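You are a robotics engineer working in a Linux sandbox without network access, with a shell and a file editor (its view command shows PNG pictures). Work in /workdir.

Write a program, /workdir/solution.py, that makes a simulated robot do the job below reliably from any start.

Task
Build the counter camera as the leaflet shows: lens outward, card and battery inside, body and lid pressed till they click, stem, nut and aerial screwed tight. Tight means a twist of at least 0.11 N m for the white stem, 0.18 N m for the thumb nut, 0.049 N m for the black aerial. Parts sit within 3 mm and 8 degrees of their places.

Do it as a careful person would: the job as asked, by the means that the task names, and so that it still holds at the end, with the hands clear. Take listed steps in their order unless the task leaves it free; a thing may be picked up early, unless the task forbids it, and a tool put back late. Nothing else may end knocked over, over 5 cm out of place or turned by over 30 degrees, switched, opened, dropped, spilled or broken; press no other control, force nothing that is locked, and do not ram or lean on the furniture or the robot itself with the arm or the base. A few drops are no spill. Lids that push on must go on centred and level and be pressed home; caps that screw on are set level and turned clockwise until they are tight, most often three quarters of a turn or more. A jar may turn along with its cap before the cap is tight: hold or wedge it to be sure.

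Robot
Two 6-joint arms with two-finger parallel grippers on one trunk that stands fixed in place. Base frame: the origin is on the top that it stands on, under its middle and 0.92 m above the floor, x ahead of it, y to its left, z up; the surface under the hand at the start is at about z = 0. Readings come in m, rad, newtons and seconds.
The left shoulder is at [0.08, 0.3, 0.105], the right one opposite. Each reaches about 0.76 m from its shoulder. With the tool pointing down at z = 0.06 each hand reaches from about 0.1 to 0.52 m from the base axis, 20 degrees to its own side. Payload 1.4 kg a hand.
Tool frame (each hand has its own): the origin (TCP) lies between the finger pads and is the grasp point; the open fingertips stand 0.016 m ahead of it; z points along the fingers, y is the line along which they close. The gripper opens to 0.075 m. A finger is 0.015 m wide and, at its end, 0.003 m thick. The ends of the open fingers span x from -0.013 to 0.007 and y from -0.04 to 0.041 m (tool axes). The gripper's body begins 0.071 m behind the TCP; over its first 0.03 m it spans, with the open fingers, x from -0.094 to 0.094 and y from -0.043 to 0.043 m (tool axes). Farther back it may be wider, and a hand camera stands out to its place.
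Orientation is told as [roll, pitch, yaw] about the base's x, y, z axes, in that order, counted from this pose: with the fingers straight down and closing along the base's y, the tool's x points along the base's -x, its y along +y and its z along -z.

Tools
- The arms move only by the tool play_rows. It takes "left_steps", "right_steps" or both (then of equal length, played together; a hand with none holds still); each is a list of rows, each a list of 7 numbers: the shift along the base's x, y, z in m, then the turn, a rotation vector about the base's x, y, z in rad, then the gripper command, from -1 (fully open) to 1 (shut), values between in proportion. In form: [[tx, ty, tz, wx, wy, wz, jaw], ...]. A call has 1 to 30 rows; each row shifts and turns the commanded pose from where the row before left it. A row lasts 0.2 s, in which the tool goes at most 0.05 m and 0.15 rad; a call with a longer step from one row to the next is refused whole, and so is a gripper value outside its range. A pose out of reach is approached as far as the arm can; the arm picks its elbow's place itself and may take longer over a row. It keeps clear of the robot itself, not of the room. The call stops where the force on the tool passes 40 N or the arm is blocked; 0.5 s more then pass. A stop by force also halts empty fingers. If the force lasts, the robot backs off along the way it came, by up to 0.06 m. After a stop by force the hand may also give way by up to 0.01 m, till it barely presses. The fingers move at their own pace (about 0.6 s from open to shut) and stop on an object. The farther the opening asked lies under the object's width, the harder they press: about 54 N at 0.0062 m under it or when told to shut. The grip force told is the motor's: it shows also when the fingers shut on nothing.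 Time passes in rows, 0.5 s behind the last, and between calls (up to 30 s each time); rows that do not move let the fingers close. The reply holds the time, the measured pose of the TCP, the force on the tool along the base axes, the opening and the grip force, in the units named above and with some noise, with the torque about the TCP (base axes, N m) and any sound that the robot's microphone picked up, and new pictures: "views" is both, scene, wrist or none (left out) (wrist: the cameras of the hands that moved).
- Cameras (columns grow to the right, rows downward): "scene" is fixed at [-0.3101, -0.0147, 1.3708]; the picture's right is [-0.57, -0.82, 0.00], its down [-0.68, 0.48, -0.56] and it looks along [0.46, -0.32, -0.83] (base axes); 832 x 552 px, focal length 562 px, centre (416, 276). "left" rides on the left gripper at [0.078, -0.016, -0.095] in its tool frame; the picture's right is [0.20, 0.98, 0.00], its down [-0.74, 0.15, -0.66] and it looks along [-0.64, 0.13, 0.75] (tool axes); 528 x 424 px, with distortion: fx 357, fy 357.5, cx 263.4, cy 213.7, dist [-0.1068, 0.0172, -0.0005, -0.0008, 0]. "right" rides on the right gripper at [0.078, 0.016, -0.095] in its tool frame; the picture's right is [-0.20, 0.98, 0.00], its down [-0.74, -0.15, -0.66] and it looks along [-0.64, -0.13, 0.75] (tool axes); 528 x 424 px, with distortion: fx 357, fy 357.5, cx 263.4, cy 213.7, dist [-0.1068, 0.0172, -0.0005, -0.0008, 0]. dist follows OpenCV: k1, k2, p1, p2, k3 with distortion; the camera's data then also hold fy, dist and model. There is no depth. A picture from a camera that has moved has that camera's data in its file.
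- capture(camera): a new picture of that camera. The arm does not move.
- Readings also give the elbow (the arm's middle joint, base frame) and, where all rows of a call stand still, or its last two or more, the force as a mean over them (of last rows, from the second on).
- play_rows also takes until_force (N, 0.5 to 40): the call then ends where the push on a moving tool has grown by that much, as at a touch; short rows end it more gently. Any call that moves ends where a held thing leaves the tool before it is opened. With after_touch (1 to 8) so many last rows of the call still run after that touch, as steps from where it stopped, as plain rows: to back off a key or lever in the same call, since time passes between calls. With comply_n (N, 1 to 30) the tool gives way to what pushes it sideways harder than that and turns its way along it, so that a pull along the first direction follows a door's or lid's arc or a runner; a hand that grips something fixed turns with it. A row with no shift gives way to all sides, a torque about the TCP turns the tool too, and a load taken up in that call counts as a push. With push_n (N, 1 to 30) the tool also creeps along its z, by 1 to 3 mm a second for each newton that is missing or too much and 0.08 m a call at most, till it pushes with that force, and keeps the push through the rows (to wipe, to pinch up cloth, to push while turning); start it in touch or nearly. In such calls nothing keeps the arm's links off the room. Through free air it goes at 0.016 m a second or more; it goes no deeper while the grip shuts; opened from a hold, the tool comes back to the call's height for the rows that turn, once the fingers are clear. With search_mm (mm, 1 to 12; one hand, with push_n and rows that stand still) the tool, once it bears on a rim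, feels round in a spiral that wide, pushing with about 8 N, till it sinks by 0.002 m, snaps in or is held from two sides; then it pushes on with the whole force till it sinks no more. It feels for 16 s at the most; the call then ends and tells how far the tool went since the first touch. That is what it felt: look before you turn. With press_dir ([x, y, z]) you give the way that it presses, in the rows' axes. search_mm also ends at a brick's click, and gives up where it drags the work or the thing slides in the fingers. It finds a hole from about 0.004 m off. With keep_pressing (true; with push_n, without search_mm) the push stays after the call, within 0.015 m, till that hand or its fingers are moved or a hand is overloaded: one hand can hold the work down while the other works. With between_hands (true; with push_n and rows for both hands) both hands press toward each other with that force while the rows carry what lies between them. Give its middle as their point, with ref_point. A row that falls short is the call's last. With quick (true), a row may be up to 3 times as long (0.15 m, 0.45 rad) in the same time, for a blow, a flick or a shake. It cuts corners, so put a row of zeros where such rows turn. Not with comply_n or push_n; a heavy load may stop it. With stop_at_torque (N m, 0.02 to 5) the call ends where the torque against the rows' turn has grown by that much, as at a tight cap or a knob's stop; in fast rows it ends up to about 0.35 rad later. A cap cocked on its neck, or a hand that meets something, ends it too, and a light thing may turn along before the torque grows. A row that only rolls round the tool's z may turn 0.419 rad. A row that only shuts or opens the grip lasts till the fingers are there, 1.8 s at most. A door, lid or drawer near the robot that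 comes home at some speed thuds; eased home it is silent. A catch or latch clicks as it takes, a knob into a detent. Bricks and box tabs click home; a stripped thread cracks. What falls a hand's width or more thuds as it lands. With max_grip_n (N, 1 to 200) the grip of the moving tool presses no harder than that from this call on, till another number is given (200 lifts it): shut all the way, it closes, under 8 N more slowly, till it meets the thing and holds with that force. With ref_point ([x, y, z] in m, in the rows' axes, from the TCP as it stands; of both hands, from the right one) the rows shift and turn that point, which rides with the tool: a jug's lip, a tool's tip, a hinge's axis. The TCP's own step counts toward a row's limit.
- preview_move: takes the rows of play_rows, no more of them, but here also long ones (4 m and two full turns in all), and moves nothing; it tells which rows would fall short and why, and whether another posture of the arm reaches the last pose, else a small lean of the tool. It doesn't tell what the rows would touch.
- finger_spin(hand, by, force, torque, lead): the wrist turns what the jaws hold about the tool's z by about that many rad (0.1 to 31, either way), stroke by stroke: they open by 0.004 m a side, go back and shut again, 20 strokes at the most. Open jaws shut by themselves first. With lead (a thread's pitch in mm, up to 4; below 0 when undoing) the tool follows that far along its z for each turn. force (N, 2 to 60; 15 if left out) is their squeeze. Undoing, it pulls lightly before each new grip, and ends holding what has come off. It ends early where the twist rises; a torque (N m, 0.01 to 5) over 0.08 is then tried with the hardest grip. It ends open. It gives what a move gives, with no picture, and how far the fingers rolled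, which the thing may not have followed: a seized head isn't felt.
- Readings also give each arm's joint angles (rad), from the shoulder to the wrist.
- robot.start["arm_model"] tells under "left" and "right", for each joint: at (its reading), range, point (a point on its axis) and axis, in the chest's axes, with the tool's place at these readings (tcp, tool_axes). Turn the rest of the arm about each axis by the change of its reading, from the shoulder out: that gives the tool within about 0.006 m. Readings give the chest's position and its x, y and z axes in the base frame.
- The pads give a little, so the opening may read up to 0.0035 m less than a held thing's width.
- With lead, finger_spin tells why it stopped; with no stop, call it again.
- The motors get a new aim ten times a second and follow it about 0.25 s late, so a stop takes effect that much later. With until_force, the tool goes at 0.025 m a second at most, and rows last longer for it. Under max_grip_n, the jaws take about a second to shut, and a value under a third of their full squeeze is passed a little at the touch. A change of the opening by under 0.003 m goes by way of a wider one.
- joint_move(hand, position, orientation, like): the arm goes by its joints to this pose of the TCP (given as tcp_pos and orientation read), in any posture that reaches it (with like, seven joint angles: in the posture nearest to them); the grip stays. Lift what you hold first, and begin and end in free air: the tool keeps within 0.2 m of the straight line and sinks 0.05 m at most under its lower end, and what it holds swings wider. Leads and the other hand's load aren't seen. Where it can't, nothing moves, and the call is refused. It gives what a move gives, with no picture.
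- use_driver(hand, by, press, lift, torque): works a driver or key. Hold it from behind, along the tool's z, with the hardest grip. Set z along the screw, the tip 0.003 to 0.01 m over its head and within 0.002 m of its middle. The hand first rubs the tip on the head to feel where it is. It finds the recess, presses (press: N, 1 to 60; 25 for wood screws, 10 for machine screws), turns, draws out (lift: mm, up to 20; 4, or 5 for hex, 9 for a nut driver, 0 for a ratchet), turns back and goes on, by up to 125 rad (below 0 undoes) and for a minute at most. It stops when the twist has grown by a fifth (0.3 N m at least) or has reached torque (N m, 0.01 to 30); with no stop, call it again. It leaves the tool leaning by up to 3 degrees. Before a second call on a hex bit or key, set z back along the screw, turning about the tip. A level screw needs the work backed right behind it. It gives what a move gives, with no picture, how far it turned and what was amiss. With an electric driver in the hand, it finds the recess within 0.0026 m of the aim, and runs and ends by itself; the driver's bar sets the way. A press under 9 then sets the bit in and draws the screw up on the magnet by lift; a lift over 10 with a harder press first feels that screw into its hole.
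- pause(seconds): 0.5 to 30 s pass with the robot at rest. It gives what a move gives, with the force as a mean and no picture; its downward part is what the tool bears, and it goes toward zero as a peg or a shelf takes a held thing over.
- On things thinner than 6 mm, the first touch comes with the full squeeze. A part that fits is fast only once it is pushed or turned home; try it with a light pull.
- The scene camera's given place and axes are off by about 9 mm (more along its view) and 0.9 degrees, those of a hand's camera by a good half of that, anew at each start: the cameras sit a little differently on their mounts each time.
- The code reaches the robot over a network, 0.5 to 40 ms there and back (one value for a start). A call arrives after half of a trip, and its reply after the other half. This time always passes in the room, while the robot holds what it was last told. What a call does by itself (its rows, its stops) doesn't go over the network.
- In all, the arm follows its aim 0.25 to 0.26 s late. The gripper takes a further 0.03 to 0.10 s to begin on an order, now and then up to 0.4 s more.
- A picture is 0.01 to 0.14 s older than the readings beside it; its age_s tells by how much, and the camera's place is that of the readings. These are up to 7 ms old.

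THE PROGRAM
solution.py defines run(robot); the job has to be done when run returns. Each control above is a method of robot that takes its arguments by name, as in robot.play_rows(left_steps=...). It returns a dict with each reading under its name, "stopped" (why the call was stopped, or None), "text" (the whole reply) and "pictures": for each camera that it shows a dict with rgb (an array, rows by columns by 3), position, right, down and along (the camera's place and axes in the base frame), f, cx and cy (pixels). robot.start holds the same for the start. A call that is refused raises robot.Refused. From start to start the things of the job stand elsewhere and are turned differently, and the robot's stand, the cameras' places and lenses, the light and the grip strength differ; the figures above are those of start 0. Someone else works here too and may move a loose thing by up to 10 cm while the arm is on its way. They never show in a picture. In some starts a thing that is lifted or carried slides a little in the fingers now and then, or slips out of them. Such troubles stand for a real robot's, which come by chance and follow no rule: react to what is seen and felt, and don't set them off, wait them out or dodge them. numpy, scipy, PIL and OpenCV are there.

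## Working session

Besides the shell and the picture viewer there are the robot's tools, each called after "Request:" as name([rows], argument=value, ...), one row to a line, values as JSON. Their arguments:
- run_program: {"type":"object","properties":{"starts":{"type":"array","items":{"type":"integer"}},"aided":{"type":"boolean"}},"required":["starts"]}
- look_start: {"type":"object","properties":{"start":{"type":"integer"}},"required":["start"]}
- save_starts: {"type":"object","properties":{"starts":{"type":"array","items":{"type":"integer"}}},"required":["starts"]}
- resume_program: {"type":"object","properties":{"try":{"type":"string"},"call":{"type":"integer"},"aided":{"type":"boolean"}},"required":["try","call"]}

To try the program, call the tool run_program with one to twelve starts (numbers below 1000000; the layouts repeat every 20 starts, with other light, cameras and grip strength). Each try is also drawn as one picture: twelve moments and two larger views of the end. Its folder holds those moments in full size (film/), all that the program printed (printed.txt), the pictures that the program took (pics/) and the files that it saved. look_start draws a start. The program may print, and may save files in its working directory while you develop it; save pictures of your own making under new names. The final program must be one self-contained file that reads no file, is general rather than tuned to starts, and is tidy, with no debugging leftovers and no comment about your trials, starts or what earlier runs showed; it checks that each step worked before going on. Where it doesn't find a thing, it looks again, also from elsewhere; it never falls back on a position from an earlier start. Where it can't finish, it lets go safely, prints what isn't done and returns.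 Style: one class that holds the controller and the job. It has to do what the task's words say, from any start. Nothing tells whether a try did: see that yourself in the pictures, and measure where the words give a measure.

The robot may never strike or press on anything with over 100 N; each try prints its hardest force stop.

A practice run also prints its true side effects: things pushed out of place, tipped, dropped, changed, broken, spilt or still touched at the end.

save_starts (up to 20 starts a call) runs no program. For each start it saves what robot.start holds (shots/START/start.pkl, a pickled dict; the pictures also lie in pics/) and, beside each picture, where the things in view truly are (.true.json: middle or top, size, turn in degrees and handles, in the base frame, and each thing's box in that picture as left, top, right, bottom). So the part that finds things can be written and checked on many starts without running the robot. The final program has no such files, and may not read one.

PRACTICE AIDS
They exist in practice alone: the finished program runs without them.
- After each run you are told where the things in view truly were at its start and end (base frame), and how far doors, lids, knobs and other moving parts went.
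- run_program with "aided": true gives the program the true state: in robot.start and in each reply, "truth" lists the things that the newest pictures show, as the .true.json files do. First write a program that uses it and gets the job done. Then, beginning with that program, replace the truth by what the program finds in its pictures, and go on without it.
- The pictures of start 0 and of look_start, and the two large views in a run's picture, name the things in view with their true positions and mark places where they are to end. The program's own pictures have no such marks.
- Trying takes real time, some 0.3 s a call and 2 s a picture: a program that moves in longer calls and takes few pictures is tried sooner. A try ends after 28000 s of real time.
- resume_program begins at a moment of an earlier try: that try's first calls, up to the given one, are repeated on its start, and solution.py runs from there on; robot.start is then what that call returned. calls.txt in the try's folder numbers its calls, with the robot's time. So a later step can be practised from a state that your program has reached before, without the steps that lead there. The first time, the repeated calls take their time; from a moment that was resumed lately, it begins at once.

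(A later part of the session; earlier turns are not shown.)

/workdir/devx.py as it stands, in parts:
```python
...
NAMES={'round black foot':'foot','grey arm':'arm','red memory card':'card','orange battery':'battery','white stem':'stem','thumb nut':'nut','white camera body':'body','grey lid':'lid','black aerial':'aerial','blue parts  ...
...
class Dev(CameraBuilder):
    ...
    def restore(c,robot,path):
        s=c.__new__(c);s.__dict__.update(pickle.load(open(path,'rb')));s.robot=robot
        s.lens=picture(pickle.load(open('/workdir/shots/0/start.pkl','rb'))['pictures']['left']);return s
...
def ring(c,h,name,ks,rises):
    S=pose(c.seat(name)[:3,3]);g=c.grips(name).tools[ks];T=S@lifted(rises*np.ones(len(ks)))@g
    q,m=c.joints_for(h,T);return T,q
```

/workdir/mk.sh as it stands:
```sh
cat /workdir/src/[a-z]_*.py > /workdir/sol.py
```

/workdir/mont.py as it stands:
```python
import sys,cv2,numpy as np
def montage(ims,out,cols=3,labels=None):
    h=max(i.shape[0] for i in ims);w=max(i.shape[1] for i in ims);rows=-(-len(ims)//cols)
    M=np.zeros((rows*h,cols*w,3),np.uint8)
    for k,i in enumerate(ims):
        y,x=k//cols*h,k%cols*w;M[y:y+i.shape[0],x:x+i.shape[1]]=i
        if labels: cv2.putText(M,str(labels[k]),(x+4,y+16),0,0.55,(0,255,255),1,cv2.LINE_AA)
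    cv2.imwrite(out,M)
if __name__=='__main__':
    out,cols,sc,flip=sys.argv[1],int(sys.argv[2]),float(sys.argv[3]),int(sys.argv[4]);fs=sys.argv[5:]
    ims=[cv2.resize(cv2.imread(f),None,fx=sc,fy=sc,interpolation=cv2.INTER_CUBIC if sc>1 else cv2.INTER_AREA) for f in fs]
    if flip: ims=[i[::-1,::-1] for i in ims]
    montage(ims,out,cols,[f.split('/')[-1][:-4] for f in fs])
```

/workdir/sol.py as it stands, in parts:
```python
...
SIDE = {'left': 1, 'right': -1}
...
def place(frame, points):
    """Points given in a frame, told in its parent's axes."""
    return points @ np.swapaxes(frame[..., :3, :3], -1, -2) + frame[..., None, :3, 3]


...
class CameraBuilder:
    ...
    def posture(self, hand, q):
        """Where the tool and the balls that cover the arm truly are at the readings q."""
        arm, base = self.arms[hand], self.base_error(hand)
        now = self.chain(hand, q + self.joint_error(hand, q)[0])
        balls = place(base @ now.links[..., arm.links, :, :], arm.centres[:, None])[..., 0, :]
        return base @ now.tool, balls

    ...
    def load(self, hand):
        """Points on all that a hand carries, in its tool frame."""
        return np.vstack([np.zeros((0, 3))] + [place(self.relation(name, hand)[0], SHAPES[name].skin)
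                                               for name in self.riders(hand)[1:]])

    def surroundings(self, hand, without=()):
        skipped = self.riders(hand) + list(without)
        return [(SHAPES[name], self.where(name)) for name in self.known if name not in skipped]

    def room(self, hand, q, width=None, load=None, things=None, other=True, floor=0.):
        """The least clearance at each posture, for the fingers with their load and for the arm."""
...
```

```bash
cd /workdir; cat src/c_motion.py
```

```text
    def look(self, *hands):
        """Takes a picture with each hand's camera and corrects the belief; returns the fits."""
        return {hand: self.study(hand, self.snap(hand)) for hand in hands}

    def snap(self, hand):
        return picture(self.call('capture', camera=hand)['pictures'][hand])

    # ------------------------------------------------------------ room

    def riders(self, name):
        """A thing and all that is mounted on it."""
        return [name] + [rider for other in self.known if self.parent[other] == name for rider in self.riders(other)]

    def load(self, hand):
        """Points on all that a hand carries, in its tool frame."""
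        return np.vstack([np.zeros((0, 3))] + [place(self.relation(name, hand)[0], SHAPES[name].skin)
                                               for name in self.riders(hand)[1:]])

    def surroundings(self, hand, without=()):
        skipped = self.riders(hand) + list(without)
        return [(SHAPES[name], self.where(name)) for name in self.known if name not in skipped]

    def room(self, hand, q, width=None, load=None, things=None, other=True, floor=0.):
        """The least clearance at each posture, for the fingers with their load and for the arm."""
        arm = self.arms[hand]
        tool, balls = self.posture(hand, np.reshape(q, (-1, 6)))
        skin = np.vstack([fingers(round(width or arm.width, 3)).skin, self.load(hand) if load is None else load])
        points = np.concatenate([balls, place(tool, skin)], 1)
        free = points[..., 2] - floor
        things = self.surroundings(hand) if things is None else things
        for form, frame in things + [(zone, np.eye(4)) for zone in KEEP_OUT]:
            free = np.minimum(free, distances(form, frame, points))
        own = slice(-len(GRIPPER), None)
        near = norm(balls[:, own, None] - balls[:, None, :4], axis=-1) - arm.radii[:4] + 10 * MM
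        free[:, len(arm.radii) - len(GRIPPER):len(arm.radii)] = np.minimum(free[:, :len(arm.radii)][:, own], near.min(-1))
        if other is not False:
            mate = self.arms[OTHER[hand]]
            mate_tool, mate_balls = self.posture(OTHER[hand], mate.q if other is True else other)
            tips = place(mate_tool, fingers(round(mate.width, 3)).skin[::9])
            centres, radii = np.vstack([mate_balls, tips]), np.r_[mate.radii, np.full(len(tips), 8 * MM)]
            squares = (points ** 2).sum(-1, keepdims=True) + (centres ** 2).sum(1) - 2 * points @ centres.T
            free = np.minimum(free, (np.sqrt(squares.clip(0)) - radii).min(-1) - 12 * MM)
        count = len(arm.radii)
        return free[:, count:].min(1), (free[:, :count] - arm.radii).min(1)

    def between(self, start, end, step=.05):
        count = int(np.abs(end - start).max() / step) + 1
        return start + np.outer(np.arange(1, count + 1) / count, end - start)

    def route(self, hand, goal, width):
        """Postures to pass on a free way to the goal, high over the counter; None if there is none."""
        arm, things = self.arms[hand], self.surroundings(hand)
        ends = np.array([arm.q, goal])

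        def free(q):
            return np.minimum(*self.room(hand, q, width, things=things))

        places, slack = self.posture(hand, ends)[0][:, :3, 3], free(ends) - 1.5 * MM

        def passable(q):
            tool = self.posture(hand, q)[0]
            away = norm(tool[:, None, :3, 3] - places, axis=2)
            needed = np.minimum((slack + .15 * away).min(1), 16 * MM)
            aside = norm(tool[:, None, :2, 3] - places[:, :2], axis=2)
            high = np.minimum((places[:, 2] + .8 * aside - 10 * MM).min(1), .12)
            return (free(q) > needed) & (tool[:, 2, 3] > high)

        def clear(start, end):
            return passable(self.between(start, end)).all()

        if clear(*ends):
            return [goal]
        raised = self.posture(hand, ends)[0][:, None] + lifted(np.linspace(.02, .12, 4)) - np.eye(4)
        above = self.joints_for(hand, raised, ends[:, None])[0].reshape(-1, 6)
        mixes = ends[0] + self.random.random((300, 1)) * (ends[1] - ends[0])
        scatter = self.random.normal(size=(300, 6)) * (.3, .35, .35, .4, .4, .5) * np.linspace(.3, 1.5, 300)[:, None]
        stops = np.vstack([above, mixes + scatter - (0, .15, .1, .1, 0, 0), self.rest(hand)])
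        stops = stops.clip(arm.limits[0] + .08, arm.limits[1] - .08)
        stops = stops[passable(stops)]
        nodes = np.vstack([ends, stops])
        lengths = norm((nodes[:, None] - nodes) * (1.5, 1.5, 1.2, .8, .6, .4), axis=2) + .1
        checked = set()
        for _ in range(250):
            before = shortest_path(lengths, indices=0, return_predecessors=True)[1]
            way = [1]
            while way[-1] > 0:
                way.append(before[way[-1]])
            if way[-1] < 0:
                break
            blocked = next((leg for leg in zip(way, way[1:])
                            if leg not in checked and not (clear(*nodes[list(leg)]) and not checked.add(leg))), None)
            if blocked is None:
                return list(nodes[way[-2::-1]])
            lengths[blocked] = lengths[blocked[::-1]] = np.inf
        return None

    def rest(self, hand):
        """A posture high at the hand's own side."""
        return np.array([-.25 * SIDE[hand], -.25, .95, 1.15, np.pi / 2, 0])

    # ------------------------------------------------------------ moving

    def call(self, tool, **arguments):
        reply = getattr(self.robot, tool)(**arguments)
        if 'left_tcp_pos' in reply:
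            self.take_readings(reply)
        return reply

    def rows(self, hand, postures):
        """Rows that take the commanded pose through the postures, and the pose where they end."""
        arm = self.arms[hand]
        poses = np.concatenate([[arm.aim], self.chain(hand, np.array(postures) + arm.trim).tool])
        turns = rotvec(poses[1:] @ inv(poses[:-1]))
        shifts = np.diff(poses[:, :3, 3], axis=0)
        parts = np.ceil(np.maximum(norm(shifts, axis=1) / .049, norm(turns, axis=1) / .148)).clip(1).astype(int)
        rows = np.c_[shifts / parts[:, None], turns / parts[:, None], np.full(len(parts), 1 - 2 * arm.jaw / OPEN)]
        return np.repeat(rows, parts, axis=0), poses[-1]

    def play(self, hand, postures, **options):
        """Moves through the postures; tells whether the arm got to the end."""
        arm = self.arms[hand]
        rows, arm.aim = self.rows(hand, postures)
        for first in range(0, len(rows), 30):
            reply = self.call('play_rows', **{hand + '_steps': rows[first:first + 30].tolist()}, **options)
            if reply['stopped'] or 'out of reach' in reply['text']:
                arm.aim, arm.trim = self.read_pose(hand), np.zeros(6)
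                return False
        return True

    def commanded(self, hand):
        arm = self.arms[hand]
        return self.ideal_joints(hand, arm.aim, arm.q)[0] - arm.trim

    def travel(self, hand, goal, jaw=None):
        """Takes the arm to a posture by a free way, asking the other arm to make room if need be."""
        arm = self.arms[hand]
        width = arm.width if arm.holds else max(arm.width, jaw or 0)
        way = self.route(hand, goal, width)
        if way is None and self.park(OTHER[hand]):
            way = self.route(hand, goal, width)
        if way is None:
            return False
        arm.trim = np.zeros(6)
        postures, start = [], self.commanded(hand)
        for end in way:
            fine = np.vstack([start, self.between(start, end, .02)])
            tools = self.chain(hand, fine).tool
            steps = np.abs(gap(tools[:-1], tools[1:]))
            pace = np.maximum(norm(steps[:, :3], axis=1) / .04, norm(steps[:, 3:], axis=1) / .135).max() * len(steps)
            count = int(pace) + 2
            postures += list(start + np.outer(np.r_[(np.arange(1, count) - .4) / (count - .8), 1], end - start))
            start = end
        if jaw is not None and not arm.holds:
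            arm.jaw = jaw
        return self.play(hand, postures + [goal])

    def park(self, hand):
        """Takes an arm out of the way; tells whether it had to move for that."""
        arm = self.arms[hand]
        if norm(arm.q - self.rest(hand)) < .1 or self.route(hand, self.rest(hand), arm.width) is None:
            return False
        return self.travel(hand, self.rest(hand))

    def line(self, hand, target, step=10 * MM, **options):
        """Moves the tool straight to a true pose."""
        start = self.commanded(hand)
        begin = self.posture(hand, start)[0]
        way = gap(begin, target)
        count = int(max(norm(way[:3]) / step, norm(way[3:]) / .1)) + 1
        shares = np.arange(1, count + 1)[:, None] / count
        postures, margins = self.joints_for(hand, begin @ pose(shares * way[:3], shares * way[3:]), start)
        if margins.min() < -.5:
            return False
        low, high = self.arms[hand].limits
        return self.play(hand, postures.clip(low + .02, high - .02), **options)

    def settle(self, hand, target, point=PAD, tolerance=.8 * MM, tries=5):
        """Nudges the command till the readings put a point of the tool where the target has it."""
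        arm = self.arms[hand]
        goal = self.joints_for(hand, target, arm.q)[0]
        for _ in range(tries):
            miss = place(self.where(hand), point[None]) - place(target, point[None])
            if norm(miss * (1, 1, .5)) < tolerance and norm(gap(self.where(hand), target)[3:]) < .02:
                return True
            arm.trim = (self.commanded(hand) + arm.trim - goal + .9 * (goal - arm.q)).clip(-.02, .02)
            self.play(hand, [goal])
        return False

    def set_jaw(self, hand, width, **options):
        self.arms[hand].jaw = min(width, OPEN)
        return self.play(hand, [self.commanded(hand)], **options)

    def wake(self):
        """Raises both hands from where they start, and ties the commanded poses to known ones."""
        for hand, arm in self.arms.items():
            self.line(hand, lifted(28 * MM) @ self.where(hand))
            self.play(hand, list(self.between(self.commanded(hand), self.rest(hand), .06)))
            turn = Rotation.from_matrix((arm.aim @ FINGERS_DOWN)[:3, :3]).as_euler('xyz')
            self.call('joint_move', hand=hand, position=arm.aim[:3, 3].tolist(), orientation=turn.tolist(),
                      like=self.reply[hand + '_joint angles'])

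    # ------------------------------------------------------------ viewpoints

    def viewpoints(self, hand, point, distance, elevation, rows=(70, 150), count=900):
        """Postures with room around them from which a hand's camera sees a point."""
        draw = self.random.uniform
        up, about = draw(*elevation, count) * DEG, draw(-np.pi, np.pi, count)
        sight = np.c_[np.cos(up) * np.cos(about), np.cos(up) * np.sin(about), -np.sin(up)]
        ray = rays(self.lens, np.c_[draw(230, 300, count), draw(*rows, count)])
        axis = np.cross(ray, sight)
        aimed = pose(turn=unit(axis) * np.arctan2(norm(axis, axis=1), (ray * sight).sum(1))[:, None])
        cameras = pose(point - sight * draw(*distance, (count, 1)), sight * draw(-np.pi, np.pi, (count, 1))) @ aimed
        tools = cameras @ inv(self.value[hand, 'camera'])
        q, margins = self.joints_for(hand, tools)
        kept = np.flatnonzero((margins > .08) & (np.abs(q[:, 4] - np.pi / 2) < 1.2) & (tools[:, 2, 3] > .1))
        kept = kept[np.minimum(*self.room(hand, q[kept], OPEN)) > 22 * MM] if len(kept) else kept
        return q[kept], cameras[kept]

    def view(self, hand, name, viewer=None, distance=(.16, .26), elevation=(25, 85), rows=(70, 150), point=None):
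        """Goes to where the camera learns most about a thing's pose, alone or against another."""
        arm, form = self.arms[hand], SHAPES[name]
        if point is None:
            point = place(self.where(name), form.middle[None])[0]
        postures, cameras = self.viewpoints(hand, point, distance, elevation, rows, 2000)
        screens, back = self.screens(hand), self.where((hand, 'camera'))
        names = [name] + [viewer] * (viewer is not None)
        about = adjoint(inv(self.where(name)) @ pose(point))
        worth = []
        order = np.argsort(norm(postures - arm.q, axis=1) + self.random.random(len(postures)) * 3)[:30]
        for q, camera in zip(postures[order], cameras[order]):
            change = inv(camera) @ back
            planes = {key: p if key == hand else moved_planes(p, change, 0) for key, p in screens[0].items()}
            moved = planes, np.c_[place(change, screens[1][:, :3]), screens[1][:, 3]]
            blur = np.zeros((6, 6))
            for thing in names:
                seen = outline(self.lens, SHAPES[thing], inv(camera) @ self.where(thing), self.screen_for(thing, moved))
                rows = seen.rows[seen.rim] @ adjoint(inv(self.where(thing)) @ self.where(name)) @ about
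                blur += inv(rows.T @ rows + np.diag(1 / np.square([4e-3] * 3 + [.05] * 3)))
            if viewer is not None:
                blur = inv(inv(blur) + inv(inv(about) @ self.doubt(name, viewer) @ inv(about).T + SHAPE_ERROR))
            worth.append(-np.log(blur[:3, :3].trace()) - .15 * norm(q - arm.q))
        return any(self.travel(hand, postures[order[k]], OPEN) for k in np.argsort(worth)[::-1][:3])

    # ------------------------------------------------------------ grips

    @staticmethod
    def grips(name):
        """All ways to hold a part: tool poses in its frame, with their widths, yaws and pitches."""
        table = GRIPS[name]
        yaws, widths, pitches = np.array([(yaw * DEG, (width or table.width) * MM, pitch)
                                          for pitch in PITCHES for yaw, width in table.ways]).T
        tools = (pose(np.multiply(table.at, MM), np.outer(yaws, Z)) @ pose(turn=np.outer(-pitches, Y))
                 @ FINGERS_DOWN @ pose(-PAD))
        return Record(tools=tools, widths=widths, yaws=yaws, pitches=pitches)

    def ease(self, hand, name, frame, rises, gape, things):
        """How well each grip suits a part at a pose and at the given heights over it; < 0: not at all."""
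        grips = self.grips(name)
        q, margins = self.joints_for(hand, frame @ lifted(np.array(rises))[:, None] @ grips.tools)
        ease = np.minimum(margins.min(0) - .05, .25) / .25
        ease[(np.abs(q[..., 4] - np.pi / 2) > 1.25).any(0)] = -1
        for width in np.unique(grips.widths):
            chosen = np.flatnonzero((ease > 0) & (grips.widths == width))
            if len(chosen):
                tips, arm = self.room(hand, q[:, chosen], min(width + 2 * gape, OPEN), np.zeros((0, 3)), things, False)
                free = np.minimum((tips + 2 * MM) / (4 * MM), arm / (12 * MM)).reshape(len(rises), -1).min(0)
                ease[chosen] = np.minimum(ease[chosen], free - .4)
        return ease

    def pick(self, hand, name, choice):
        """Takes a part with one of its grips and lifts it; tells whether it is in the hand."""
        arm, grips = self.arms[hand], self.grips(name)
        grip, width = grips.tools[choice], grips.widths[choice]
        above = lifted(SHAPES[name].corners[:, 2].max() - GRIPS[name].at[2] * MM + 22 * MM).clip(None, None)
        above = lifted(min(above[2, 3], 45 * MM))
        q, margin = self.joints_for(hand, self.where(name) @ above @ grip)
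        if margin < 0 or not self.travel(hand, q, min(width + 16 * MM, OPEN)):
            return False
        fit = self.look(hand)[hand].get(name)
        if fit is None or not fit.good:
            return False
        self.line(hand, self.where(name) @ above @ grip)
        self.line(hand, self.where(name) @ grip)
        self.settle(hand, self.where(name) @ grip, tolerance=1.2 * MM)
        self.set_jaw(hand, 0, max_grip_n=GRIPS[name].squeeze)
        if not -4.5 * MM < arm.width - width < 2.5 * MM:
            return False
        self.take_hold(hand, name, grip)
        self.line(hand, self.where(name) @ lifted(30 * MM) @ inv(self.value[name]))
        return True

    def take_hold(self, hand, name, grip):
        """Believes a part to sit between the pads, which centre it and set it square."""
        self.arms[hand].holds = name
        pad = pose(PAD)
        slip = gap(pad, self.relation(name, hand)[0] @ grip @ pad) * (1, 0, 1, 0, 1, 0)
        self.believe(name, hand, pad @ pose(slip[:3], slip[3:]) @ inv(grip @ pad), (1.5, .5, 1.5, 20, 50, 40), grip @ pad)

    def let_go(self, hand, parent, deviation, gape=4 * MM):
        arm = self.arms[hand]
        name, arm.holds = arm.holds, None
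        self.hand_over(name, parent)
        self.loosen(name, deviation)
        self.set_jaw(hand, arm.width + 2 * gape + 2 * MM)

    def seat(self, name):
        """The pose of a part that sits in its place."""
        return self.where(SEATS[name].on) @ pose(np.multiply(SEATS[name].at, MM))
```

```bash
cd /workdir; cat devx.py; cat fake.py; cat solution.py
```

```text
"""development hooks: logging, truth, overlays, snapshots"""
import sys,pickle,time,traceback,os
sys.path.insert(0,'/workdir')
import sol
from sol import *
np.set_printoptions(linewidth=220,suppress=True,precision=1)
NAMES={'round black foot':'foot','grey arm':'arm','red memory card':'card','orange battery':'battery','white stem':'stem','thumb nut':'nut','white camera body':'body','grey lid':'lid','black aerial':'aerial','blue parts board':'board','blue parts block':'block'}
def say(*a):
    with open('log.txt','a') as f: print(*a,file=f)
def tpose(t): return pose(t['centre'],Z*np.radians(t['yaw']))@lifted(-t['size'][2]/2)
class Dev(CameraBuilder):
    n=0;truth={};quiet=False
    def call(s,tool,**k):
        t=time.time();r=super().call(tool,**k);s.n+=1
        for o in r.get('truth',[]):
            if o['name'] in NAMES:s.truth={**s.truth,NAMES[o['name']]:o}
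        if tool=='capture':s.fresh=[NAMES[o['name']] for o in r.get('truth',[]) if o['name'] in NAMES];return r
        extra=[l for l in r['text'].split('\n') if l.strip() and not any(l.startswith(a) for a in('t:','left_','right_','chest','left joints','right joints'))]
        hs=[h for h in SIDE if h+'_steps' in k or k.get('hand')==h]
        o={a:(round(b,4) if isinstance(b,float) else b) for a,b in k.items() if 'steps' not in a and a not in('hand','position','orientation','like')}
        say('#%d'%s.n,'t%.0f'%r.get('t',0),tool[:6],*['%s n%d %s F%s M%.2f w%.1f g%.0f'%(h[0],len(k.get(h+'_steps',[])),place(s.where(h),PAD[None])[0]*1e3,np.array(r[h+'_contact_force']).round(),r[h+'_torque'][2],r[h+'_width']*1e3,r[h+'_gripper_force']) for h in hs if h+'_torque' in r],o or '',' | '.join(extra)[:400])
        return r
    def study(s,h,pic):
        f=super().study(h,pic)
        say('#%d'%s.n,'  look',h[0],' '.join('%s:%d/%d/%d%s'%(k[:4],v.count,v.quality*100,v.surprise,'' if v.good else '!') for k,v in f.items()))
        im=cv2.resize(pic.rgb[...,::-1],None,fx=2,fy=2,interpolation=cv2.INTER_CUBIC);im=(255*(im/255.)**.75).astype(np.uint8)
        for k,v in f.items():
            for (a,b),hit in zip(v.seen.pixels*2+.5,v.hits):cv2.circle(im,(int(a*8),int(b*8)),9,((0,255,0) if v.good else (0,255,255)) if hit else (0,0,255),-1,cv2.LINE_AA,3)
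        cv2.imwrite('ov_%03d_%s.jpg'%(s.n,h[0]),im[::-1,::-1],[1,85])
        return f
    def seed(s):
        for k,o in s.truth.items():
            if k not in s.known:s.believe(k,None,tpose(o),(2,2,.5,2,2,20) if o['tilt']==0 else (3,3,2,150,150,40),pose(SHAPES[k].middle))
    def report(s,*names):
        for k in names:
            T=s.where(k);o=s.truth.get(k);c=place(T,SHAPES[k].middle[None]*(0,0,1))[0]
            say('   ',k,'bel',c*1e3,'yaw %.1f tilt %.1f'%(heading(T)/DEG,np.arccos(min(T[2,2],1))/DEG),'| true',o and (o['centre'],o['yaw'],o['tilt']))
    def snapshot(s,tag):
        pickle.dump({k:v for k,v in s.__dict__.items() if k!='robot' and k!='lens'},open('snap_%s.pkl'%tag,'wb'));say('=== snapshot',tag,'call',s.n)
    @classmethod
    def restore(c,robot,path):
        s=c.__new__(c);s.__dict__.update(pickle.load(open(path,'rb')));s.robot=robot
        s.lens=picture(pickle.load(open('/workdir/shots/0/start.pkl','rb'))['pictures']['left']);return s
    def tsurvey(s):
        s.truth={NAMES[o['name']]:o for o in s.robot.start['truth'] if o['name'] in NAMES};s.seed();s.wake()
        for h,pts in(('left',[(.4,.27),(.25,.25),(.3,.05)]),('right',[(.4,-.12),(.22,-.15),(.3,.05)])):
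            for p in pts:
                q,C=s.viewpoints(h,np.r_[p,0],(.28,.36),(45,80))
                s.travel(h,q[np.argmin(norm(q-s.arms[h].q,axis=1))],OPEN);pic=s.snap(h);s.seed();s.study(h,pic)
            s.park(h)
def guard(f):
    def run(robot):
        try:f(robot)
        except BaseException:say(traceback.format_exc());print('EXC',traceback.format_exc()[-300:])
    return run
def longest(ok):
    best=[]
    for i in range(len(ok)):
        run=list(itertools.takewhile(lambda k:ok[k],[(i+j)%len(ok) for j in range(len(ok))]))
        if len(run)>len(best):best=run
    return best
def stroke_yaws(c,h,name,row,most=10):
    S=pose(c.seat(name)[:3,3]);e=c.ease(h,name,S,[0,.006],4*MM,c.surroundings(h,[name])).reshape(5,-1)[row];run=longest(e>0.3)
    cut=max(len(run)-most,0);run=run[cut//2:len(run)-(cut-cut//2)];say('stroke yaws',[k*15 for k in run]);return [row*24+k for k in run[::-1]]
def ring(c,h,name,ks,rises):
    S=pose(c.seat(name)[:3,3]);g=c.grips(name).tools[ks];T=S@lifted(rises*np.ones(len(ks)))@g
    q,m=c.joints_for(h,T);return T,q
"""kinematic stand-in for the robot, to shake out errors before a real try"""
import sys,os,pickle
from devx import *
class Fake:
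    class Refused(Exception):pass
    def __init__(s,n):
        import json
        s.start=pickle.load(open(f'/workdir/shots/{n}/start.pkl','rb'));s.st=dict(s.start);s.st['stopped']=None;s.st['text']='';s.m=CameraBuilder(s);T={}
        for c in['scene','left','right']:
            for t in json.load(open(f'/workdir/shots/{n}/pics/000_{c}.true.json'))['things']:T.setdefault(t['name'],t)
        s.start['truth']=list(T.values())
    def play_rows(s,**k):
        s.st=dict(s.st);s.m.reply=s.st
        for h in SIDE:
            if h+'_steps' not in k:continue
            T=s.m.read_pose(h);q=np.array(s.st[h+'_joint angles'])[JOINTS];assert 0<len(k[h+'_steps'])<=30
            for r in k[h+'_steps']:
                assert norm(r[:3])<=.05 and norm(r[3:6])<=.15 and abs(r[6])<=1,r
                p=T[:3,3]+r[:3];T=pose(turn=r[3:6])@T;T[:3,3]=p;q,ok=s.m.ideal_joints(h,T,q);lo,hi=s.m.arms[h].limits
                if not ok or (q<lo).any() or (q>hi).any():say('FAKE limit',q*1e3)
            s.st[h+'_tcp_pos']=T[:3,3];s.st[h+'_orientation']=Rotation.from_matrix((T@FINGERS_DOWN)[:3,:3]).as_euler('xyz');s.st[h+'_joint angles']=np.insert(q,2,0);s.st[h+'_width']=max((1-r[6])*OPEN/2,s.held.get(h,0));s.st['t']+=.5+.2*len(k[h+'_steps'])
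        return s.st
    held={}
    def capture(s,camera):return dict(pictures={camera:dict(s.start['pictures'][camera],rgb=s.start['pictures'][camera]['rgb']*0)},text='')
    def __getattr__(s,n):return lambda **k:s.st
def blind():
    def study(s,h,pic):return {k:Record(good=True,quality=1,count=50) for k in s.known}
    Dev.study=study
    o=Dev.pick
    def pick(s,h,name,choice):
        s.robot.held[h]=s.grips(name).widths[choice]-.001;return o(s,h,name,choice)
    Dev.pick=pick
    l=Dev.let_go
    def let_go(s,h,*a,**k):
        s.robot.held[h]=0;return l(s,h,*a,**k)
    Dev.let_go=let_go
if __name__=='__main__':
    os.makedirs('/tmp/fk',exist_ok=True);os.chdir('/tmp/fk');open('log.txt','w');blind();import solution;solution.run(Fake(int(sys.argv[1])))
import sys; sys.path.insert(0,'/workdir')
from devx import *
@guard
def run(robot):
    c=Dev.restore(robot,'/workdir/runs/006_start18/snap_stem.pkl');h='left';name='stem'
    c.line(h,lifted(-.0115)@c.where(h),2*MM)
    c.let_go(h,'foot',(.5,.5,1,10,10,0));c.look('right');c.report(name,'foot')
    ks=stroke_yaws(c,h,name,1)
    T,q=ring(c,h,name,ks,.004)
    c.play(h,list(c.between(c.commanded(h),q[0],.06)))
    for i in range(14):
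        rise=gap(c.seat(name),c.where(name))[2];say('rise',rise*1e3)
        T,q=ring(c,h,name,ks,rise);c.settle(h,T[0],tries=3)
        c.set_jaw(h,0,max_grip_n=10 if i<10 else 20)
        T,q=ring(c,h,name,ks,rise-np.linspace(0,.002,len(ks)))
        ok=c.play(h,q[1:],**(dict(stop_at_torque=.1) if i%2 else {}))
        if ok:c.call('pause',seconds=.5)
        c.set_jaw(h,.031)
        c.loosen(name,(.3,.3,1,5,5,0));c.loosen('foot',(1,1,0,0,0,0))
        k=norm(q-c.arms[h].q,axis=1).argmin();T,q=ring(c,h,name,ks,rise)
        c.play(h,q[:k+1][::-1]);c.look('right');c.report(name,'foot')
```

View /workdir/start0/pics/000_scene.png

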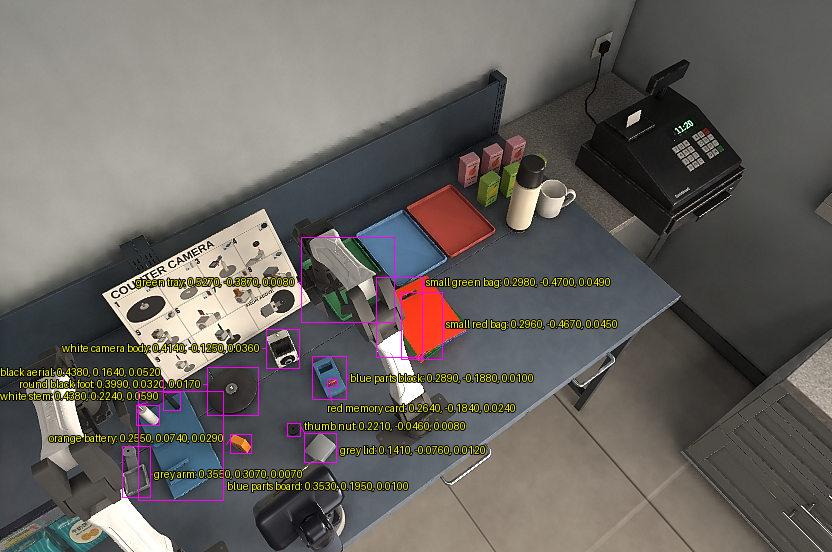

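```bash
cd /workdir; ls runs/007_start18 runs/007_start18/film | head -60; grep -v look runs/007_start18/log.txt | sed -n 1,28p | cut -c1-220; python3 -c "
import pickle,numpy as np
s=pickle.load(open('shots/0/start.pkl','rb'))
print(np.array(s['arm_model']['left']['range']).round(2).tolist());print(np.array(s['arm_model']['left']['axis']).round(2).tolist());print(np.array(s['arm_model']['left']['point']).round(3).tolist())"
```

```text
runs/007_start18:
calls.txt
film
film.png
log.txt
ov_045_r.jpg
ov_055_r.jpg
ov_063_r.jpg
ov_072_r.jpg
ov_081_r.jpg
ov_090_r.jpg
ov_099_r.jpg
ov_108_r.jpg
ov_117_r.jpg
ov_126_r.jpg
ov_134_r.jpg
ov_142_r.jpg
ov_150_r.jpg
ov_159_r.jpg
ov_167_r.jpg
pics
printed.txt
solution.py

runs/007_start18/film:
00_0s.png
01_18s.png
02_39s.png
03_59s.png
04_74s.png
05_99s.png
06_112s.png
07_137s.png
08_161s.png
09_192s.png
10_228s.png
11_260s.png
#43 t69 play_r l n6 [268.6  62.5  86. ] F[ 2. -0.  2.] M-0.01 w20.7 g26  
#44 t70 play_r l n1 [268.4  62.5  86.2] F[1. 0. 0.] M-0.02 w30.7 g0  
    stem bel [267.4  62.3  75.8] yaw -8.4 tilt 0.2 | true ([0.268, 0.063, 0.076], -8.0, 0)
    foot bel [267.6  62.8  16.9] yaw -101.0 tilt 0.1 | true ([0.268, 0.063, 0.017], -101.0, 0)
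stroke yaws [255, 270, 285, 300, 315, 330, 345, 0, 15, 30]
#46 t74 play_r l n12 [260.8  64.1  86.5] F[-1.  2.  1.] M-0.50 w31.2 g2  
rise 4.2527363331063235
#47 t74 play_r l n1 [261.2  64.6  86.1] F[-4.  7. -2.] M-0.66 w31.3 g2  
#48 t75 play_r l n1 [261.8  65.2  86.1] F[-3.  5. -2.] M-0.57 w31.2 g2  
#49 t76 play_r l n1 [262.2  65.2  86.3] F[-3.  4.  0.] M-0.61 w31.0 g1  
#50 t77 play_r l n1 [265.2  62.   86.2] F[-2.  3.  0.] M-0.63 w21.4 g12 {'max_grip_n': 10} 
#51 t82 play_r l n18 [269.4  66.7  85.8] F[1. 1. 1.] M-0.03 w21.3 g12  
#52 t83 pause {'seconds': 0.5} 
#53 t84 play_r l n1 [273.2  62.3  85.2] F[-1.  0.  0.] M0.01 w31.4 g0  
#54 t88 play_r l n19 [268.9  68.3  83.4] F[-2.  6. -4.] M-0.89 w31.9 g3  
    stem bel [267.5  63.   75.6] yaw -8.4 tilt 0.0 | true ([0.268, 0.063, 0.076], -132.0, 0)
    foot bel [268.   63.7  16.8] yaw -101.0 tilt 0.1 | true ([0.268, 0.063, 0.017], -100.0, 0)
rise 4.120389414570182
#56 t89 play_r l n1 [268.6  68.   83.7] F[-0.  3. -2.] M-0.79 w31.8 g2  
#57 t90 play_r l n1 [268.5  67.7  83.9] F[ 0.  5. -2.] M-0.78 w31.8 g2  
#58 t90 play_r l n1 [268.7  67.9  84. ] F[ 0.  4. -4.] M-0.77 w31.8 g2  
#59 t92 play_r l n1 [270.6  64.7  83.8] F[-0.  3. -1.] M-0.79 w21.4 g8 {'max_grip_n': 10} 
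#60 t99 play_r l n18 [268.5  61.   83.5] F[-2.  2. -0.] M0.07 w21.4 g7 {'stop_at_torque': 0.1} stopped in row 18 (left hand): the torque grew by the amount asked; the commanded pose is now the measured one
#61 t100 play_r l n1 [267.8  60.6  83.3] F[ 0. -0. -1.] M-0.03 w31.4 g0  
#62 t104 play_r l n19 [262.1  66.2  85. ] F[-0.  4. -1.] M-0.59 w31.6 g2  
    stem bel [267.8  63.9  75.1] yaw -8.4 tilt 0.1 | true ([0.268, 0.064, 0.076], 109.0, 0)
    foot bel [268.2  64.5  16.8] yaw -101.0 tilt 0.1 | true ([0.268, 0.064, 0.017], -100.0, 0)
rise 3.631006683047014
[[-2.58, 3.02], [-1.54, 2.06], [0.0, 0.0], [0.03, 3.05], [-1.54, 1.54], [0.03, 3.11], [-2.06, 2.06]]
[[0.0, 0.0, -1.0], [0.01, 1.0, 0.0], [0.0, 0.0, 0.0], [0.01, 1.0, 0.0], [0.01, 1.0, 0.0], [1.0, -0.01, -0.02], [0.02, 0.01, 1.0]]
[[0.06, 0.3, -0.041], [0.08, 0.3, 0.0], [0.08, 0.3, 0.0], [0.195, 0.299, 0.238], [0.447, 0.297, 0.247], [0.485, 0.297, 0.172], [0.445, 0.297, 0.137]]
```

```bash
cd /workdir; export OMP_NUM_THREADS=1; sh mk.sh; cat > /tmp/a.py <<'E'
import sys;sys.path.insert(0,'/workdir')
from devx import *
import devx
os.chdir('/tmp')
c=Dev.restore(None,'/workdir/runs/006_start18/snap_stem.pkl')
ks=[24+k for k in [2,1,0,23,22,21,20,19,18,17]]
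T,q=ring(c,'left','stem',ks,.004)
np.set_printoptions(precision=2)
print(q);print(c.arms['left'].limits);print(c.arms['right'].q)
for qq in q:
    t,b=c.posture('left',qq);print((t[:3,3]*1e3).round(),[(v*1e3).round(1) for v in c.room('left',qq,.031,np.zeros((0,3)),c.surroundings('left',['stem']))], (place(t,np.array([[.078,-.016,-.095]]))*1e3).round())
E
python3 /tmp/a.py; python3 mont.py /tmp/m.png 2 1 0 runs/007_start18/film/04_74s.png runs/007_start18/film/06_112s.png runs/007_start18/film/07_137s.png runs/007_start18/film/09_192s.png
```

```text
[[ 0.84  0.11  1.78  1.13  1.7   1.39]
 [ 0.85  0.11  1.78  1.08  1.69  1.13]
 [ 0.85  0.12  1.78  1.04  1.66  0.87]
 [ 0.86  0.12  1.78  1.01  1.63  0.62]
 [ 0.87  0.12  1.78  0.99  1.59  0.37]
 [ 0.88  0.12  1.78  0.98  1.55  0.12]
 [ 0.89  0.12  1.78  0.98  1.51 -0.13]
 [ 0.91  0.12  1.78  1.    1.46 -0.37]
 [ 0.92  0.12  1.78  1.02  1.43 -0.62]
 [ 0.92  0.11  1.78  1.05  1.4  -0.88]]
[[-2.58 -1.54  0.03 -1.54  0.03 -2.06]
 [ 3.02  2.06  3.05  1.54  3.11  2.06]]
[ 0.94 -0.32  2.36  0.26  1.45 -0.18]
[267.  62.  96.] [array([38.]), array([-26.8])] [[194.   2. 176.]]
[267.  63.  96.] [array([35.8]), array([-8.3])] [[181.  23. 176.]]
[267.  63.  96.] [array([29.7]), array([10.6])] [[173.  47. 176.]]
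[267.  63.  96.] [array([24.9]), array([16.4])] [[172.  72. 176.]]
[267.  63.  96.] [array([25.4]), array([23.5])] [[178.  96. 176.]]
[267.  63.  96.] [array([23.2]), array([14.2])] [[190. 118. 176.]]
[267.  64.  96.] [array([22.9]), array([5.])] [[207. 136. 176.]]
[267.  64.  96.] [array([11.8]), array([-0.8])] [[228. 150. 176.]]
[268.  64.  96.] [array([6.5]), array([-3.4])] [[252. 157. 176.]]
[268.  64.  96.] [array([11.7]), array([-6.9])] [[277. 158. 176.]]
```

View /tmp/m.png

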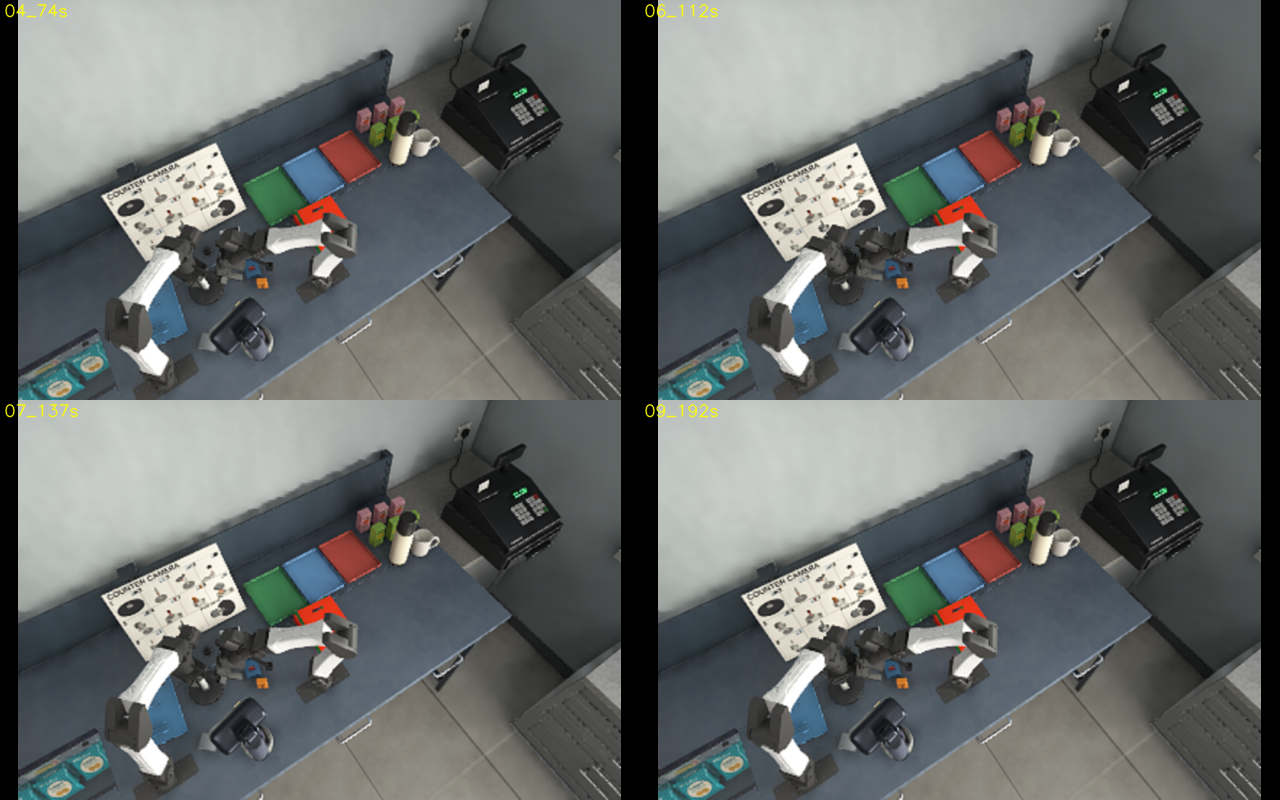

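```bash
cd /workdir; export OMP_NUM_THREADS=1; cat > /tmp/a.py <<'E'
import sys;sys.path.insert(0,'/workdir')
from devx import *
import json
os.chdir('/tmp')
c=Dev.restore(None,'/workdir/runs/006_start18/snap_stem.pkl')
T,q=ring(c,'left','stem',[26,25],.004)
print('without other arm',[(v*1e3).round(1) for v in c.room('left',q,.031,np.zeros((0,3)),c.surroundings('left',['stem']),False)])
for h in SIDE: print(h,np.array(c.arms[h].axes[0]),c.posture(h,c.rest(h))[0][:3,3]*1e3)
seen=set()
for n in range(20):
    T={}
    for cam in['scene','left','right']:
        for t in json.load(open(f'/workdir/shots/{n}/pics/000_{cam}.true.json'))['things']:T.setdefault(t['name'],t)
    rest={k:v for k,v in T.items() if k not in NAMES}
    for k,v in rest.items():
        if k not in seen:seen.add(k);print('   ',v)
    print(n,' '.join('%s(%d,%d,%d)'%(k.split()[-2][:3]+k.split()[-1][:3] if ' ' in k else k,v['centre'][0]*1e3,v['centre'][1]*1e3,v['yaw']) for k,v in rest.items()))
E
python3 /tmp/a.py | cut -c1-260
```

```text
without other arm [array([45.5, 45.5]), array([30.4, 30.4])]
left [ 0.  0. -1.] [341.  368.7 456.7]
right [0. 0. 1.] [ 337.8 -231.1  475.9]
    {'name': 'green tray', 'centre': [0.527, -0.387, 0.008], 'size': [0.178, 0.232, 0.016], 'yaw': -90.0, 'tilt': 0, 'foot_top_z': [0.0, 0.016], 'box': [301, 237, 394, 322]}
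    {'name': 'small green bag', 'centre': [0.298, -0.47, 0.049], 'corners': [[0.394, -0.401, 0.048], [0.194, -0.388, 0.049], [0.184, -0.538, 0.049], [0.384, -0.551, 0.048]], 'top_z': 0.049, 'own_corners': [[0.194, -0.388, 0.049], [0.184, -0.538, 0.049], [0.384
    {'name': 'small red bag', 'centre': [0.296, -0.467, 0.045], 'corners': [[0.386, -0.542, 0.044], [0.387, -0.392, 0.044], [0.187, -0.392, 0.044], [0.186, -0.542, 0.045]], 'top_z': 0.045, 'own_corners': [[0.187, -0.392, 0.044], [0.186, -0.542, 0.045], [0.386,
    {'name': 'small blue bag', 'centre': [0.294, -0.468, 0.037], 'corners': [[0.385, -0.543, 0.036], [0.385, -0.393, 0.036], [0.185, -0.394, 0.037], [0.185, -0.544, 0.036]], 'top_z': 0.037, 'own_corners': [[0.185, -0.394, 0.037], [0.185, -0.544, 0.036], [0.385Traceback (most recent call last):
  File "/tmp/a.py", line 17, in <module>
    print(n,' '.join('%s(%d,%d,%d)'%(k.split()[-2][:3]+k.split()[-1][:3] if ' ' in k else k,v['centre'][0]*1e3,v['centre'][1]*1e3,v['yaw']) for k,v in rest.items()))
            ~~~~~~~~^^^^^^^^^^^^^^^^^^^^^^^^^^^^^^^^^^^^^^^^^^^^^^^^^^^^^^^^^^^^^^^^^^^^^^^^^^^^^^^^^^^^^^^^^^^^^^^^^^^^^^^^^^^^^^^^^^^^^^^^^^^^^^^^^^^^^^^^^^^^^^^^
  File "/tmp/a.py", line 17, in <genexpr>
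    print(n,' '.join('%s(%d,%d,%d)'%(k.split()[-2][:3]+k.split()[-1][:3] if ' ' in k else k,v['centre'][0]*1e3,v['centre'][1]*1e3,v['yaw']) for k,v in rest.items()))
                                                                                                                                  ~^^^^^^^
KeyError: 'yaw'
```

```bash
cd /workdir; export OMP_NUM_THREADS=1; cat > /tmp/a.py <<'E'
import sys;sys.path.insert(0,'/workdir')
from devx import *
import json,glob
for n in range(20):
    T={}
    for cam in['scene','left','right']:
        for t in json.load(open(f'/workdir/shots/{n}/pics/000_{cam}.true.json'))['things']:T.setdefault(t['name'],t)
    rest={k:v for k,v in T.items() if k not in NAMES and k not in('small red bag','small blue bag')}
    print(n,' '.join('%s(%d,%d)'%(''.join(w[:3] for w in k.split()[-2:]),*(np.array(v.get('centre',v.get('middle',[0,0]))[:2])*1e3)) for k,v in rest.items()),'|',' '.join('%s(%d,%d)'%(NAMES[k][:4],*(np.array(v['centre'][:2])*1e3)) for k,v in T.items() if NAMES.get(k) in('foot','board','block','body')))
L=pickle.load(open('runs/005_start0/log.pkl','rb'))
def walk(o):
    if isinstance(o,dict):
        if 'name' in o and o['name'] not in NAMES:yield o
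        else:
            for v in o.values():yield from walk(v)
    elif isinstance(o,(list,tuple)):
        for v in o:yield from walk(v)
S={o['name']:o for o in walk(L)}
for k,o in S.items():
    if 'bag' not in k:print(str(o)[:330])
E
python3 /tmp/a.py | cut -c1-340
```

```text
0 gretra(527,-387) grebag(298,-470) | foot(399,32) body(414,-125) boar(353,195) bloc(289,-188)
1 gretra(527,-387) grebag(298,-470) | foot(350,20) body(443,-161) boar(363,236) bloc(272,-169)
2 gretra(477,-337) grebag(248,-420) | foot(348,98) body(419,-78) boar(300,245)
3 gretra(527,-387) grebag(298,-470) | foot(169,-7) body(410,-151) boar(320,180)
4 gretra(527,-387) grebag(298,-470) | foot(391,-35) body(444,-197) boar(321,243)
5 gretra(477,-287) grebag(248,-370) | foot(293,109) body(400,-84) boar(292,303)
6 gretra(527,-387) grebag(298,-470) | foot(377,-7) body(425,-207) boar(331,234) bloc(293,-178)
7 grebag(298,-420) gretra(527,-337) | foot(317,51) body(475,-42) boar(329,279)
8 gretra(527,-387) grebag(298,-470) | foot(195,18) body(456,-95) boar(365,192) bloc(254,-201)
9 gretra(477,-387) grebag(248,-470) | foot(153,-34) body(391,-212) boar(321,207) bloc(216,-195)
10 gretra(477,-287) grebag(248,-370) | foot(289,112) body(414,-41) boar(272,306)
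11 gretra(527,-387) grebag(298,-470) | foot(393,-34) body(469,-200) boar(367,203) bloc(304,-226)
12 gretra(527,-387) grebag(298,-470) | foot(330,12) body(471,-118) boar(376,209)
13 grebag(298,-420) gretra(527,-337) | foot(170,8) body(458,-73) boar(354,268)
14 grebag(298,-420) gretra(527,-337) | foot(344,77) body(469,-59) boar(361,286)
15 gretra(477,-337) grebag(248,-420) | foot(228,2) body(423,-133) boar(323,243)
16 gretra(527,-387) grebag(298,-470) | foot(335,26) body(427,-96) bloc(303,-233) boar(330,206)
17 gretra(527,-387) grebag(298,-470) | foot(249,12) body(453,-144) boar(347,239) bloc(300,-234)
18 gretra(477,-337) grebag(248,-420) | foot(268,63) body(381,-101) boar(289,228)
19 gretra(527,-387) grebag(298,-470) | foot(392,-12) body(417,-191) boar(352,231)
{'name': 'green tray', 'centre': [0.527, -0.387, 0.008], 'size': [0.178, 0.232, 0.016], 'yaw': -90.0, 'tilt': 0, 'foot_top_z': [0.0, 0.016]}
{'name': 'camera leaflet', 'centre': [0.606, -0.047, 0.133], 'size': [0.42, 0.193, 0.265], 'yaw': -87.0, 'tilt': 0, 'foot_top_z': [0.0, 0.265]}
{'name': 'spares drawer', 'centre': [0.042, 0.09, -0.092], 'handles': [[-0.088, 0.09, -0.092]], 'moves': 'slides', 'axis': [-1.0, 0.0, 0.0], 'now': 0.0, 'shut_open': [0.0, 0.25]}
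{'name': 'stationery drawer', 'centre': [0.042, -0.365, -0.092], 'handles': [[-0.088, -0.365, -0.092]], 'moves': 'slides', 'axis': [-1.0, 0.0, 0.0], 'now': 0.0, 'shut_open': [0.0, 0.25]}
```

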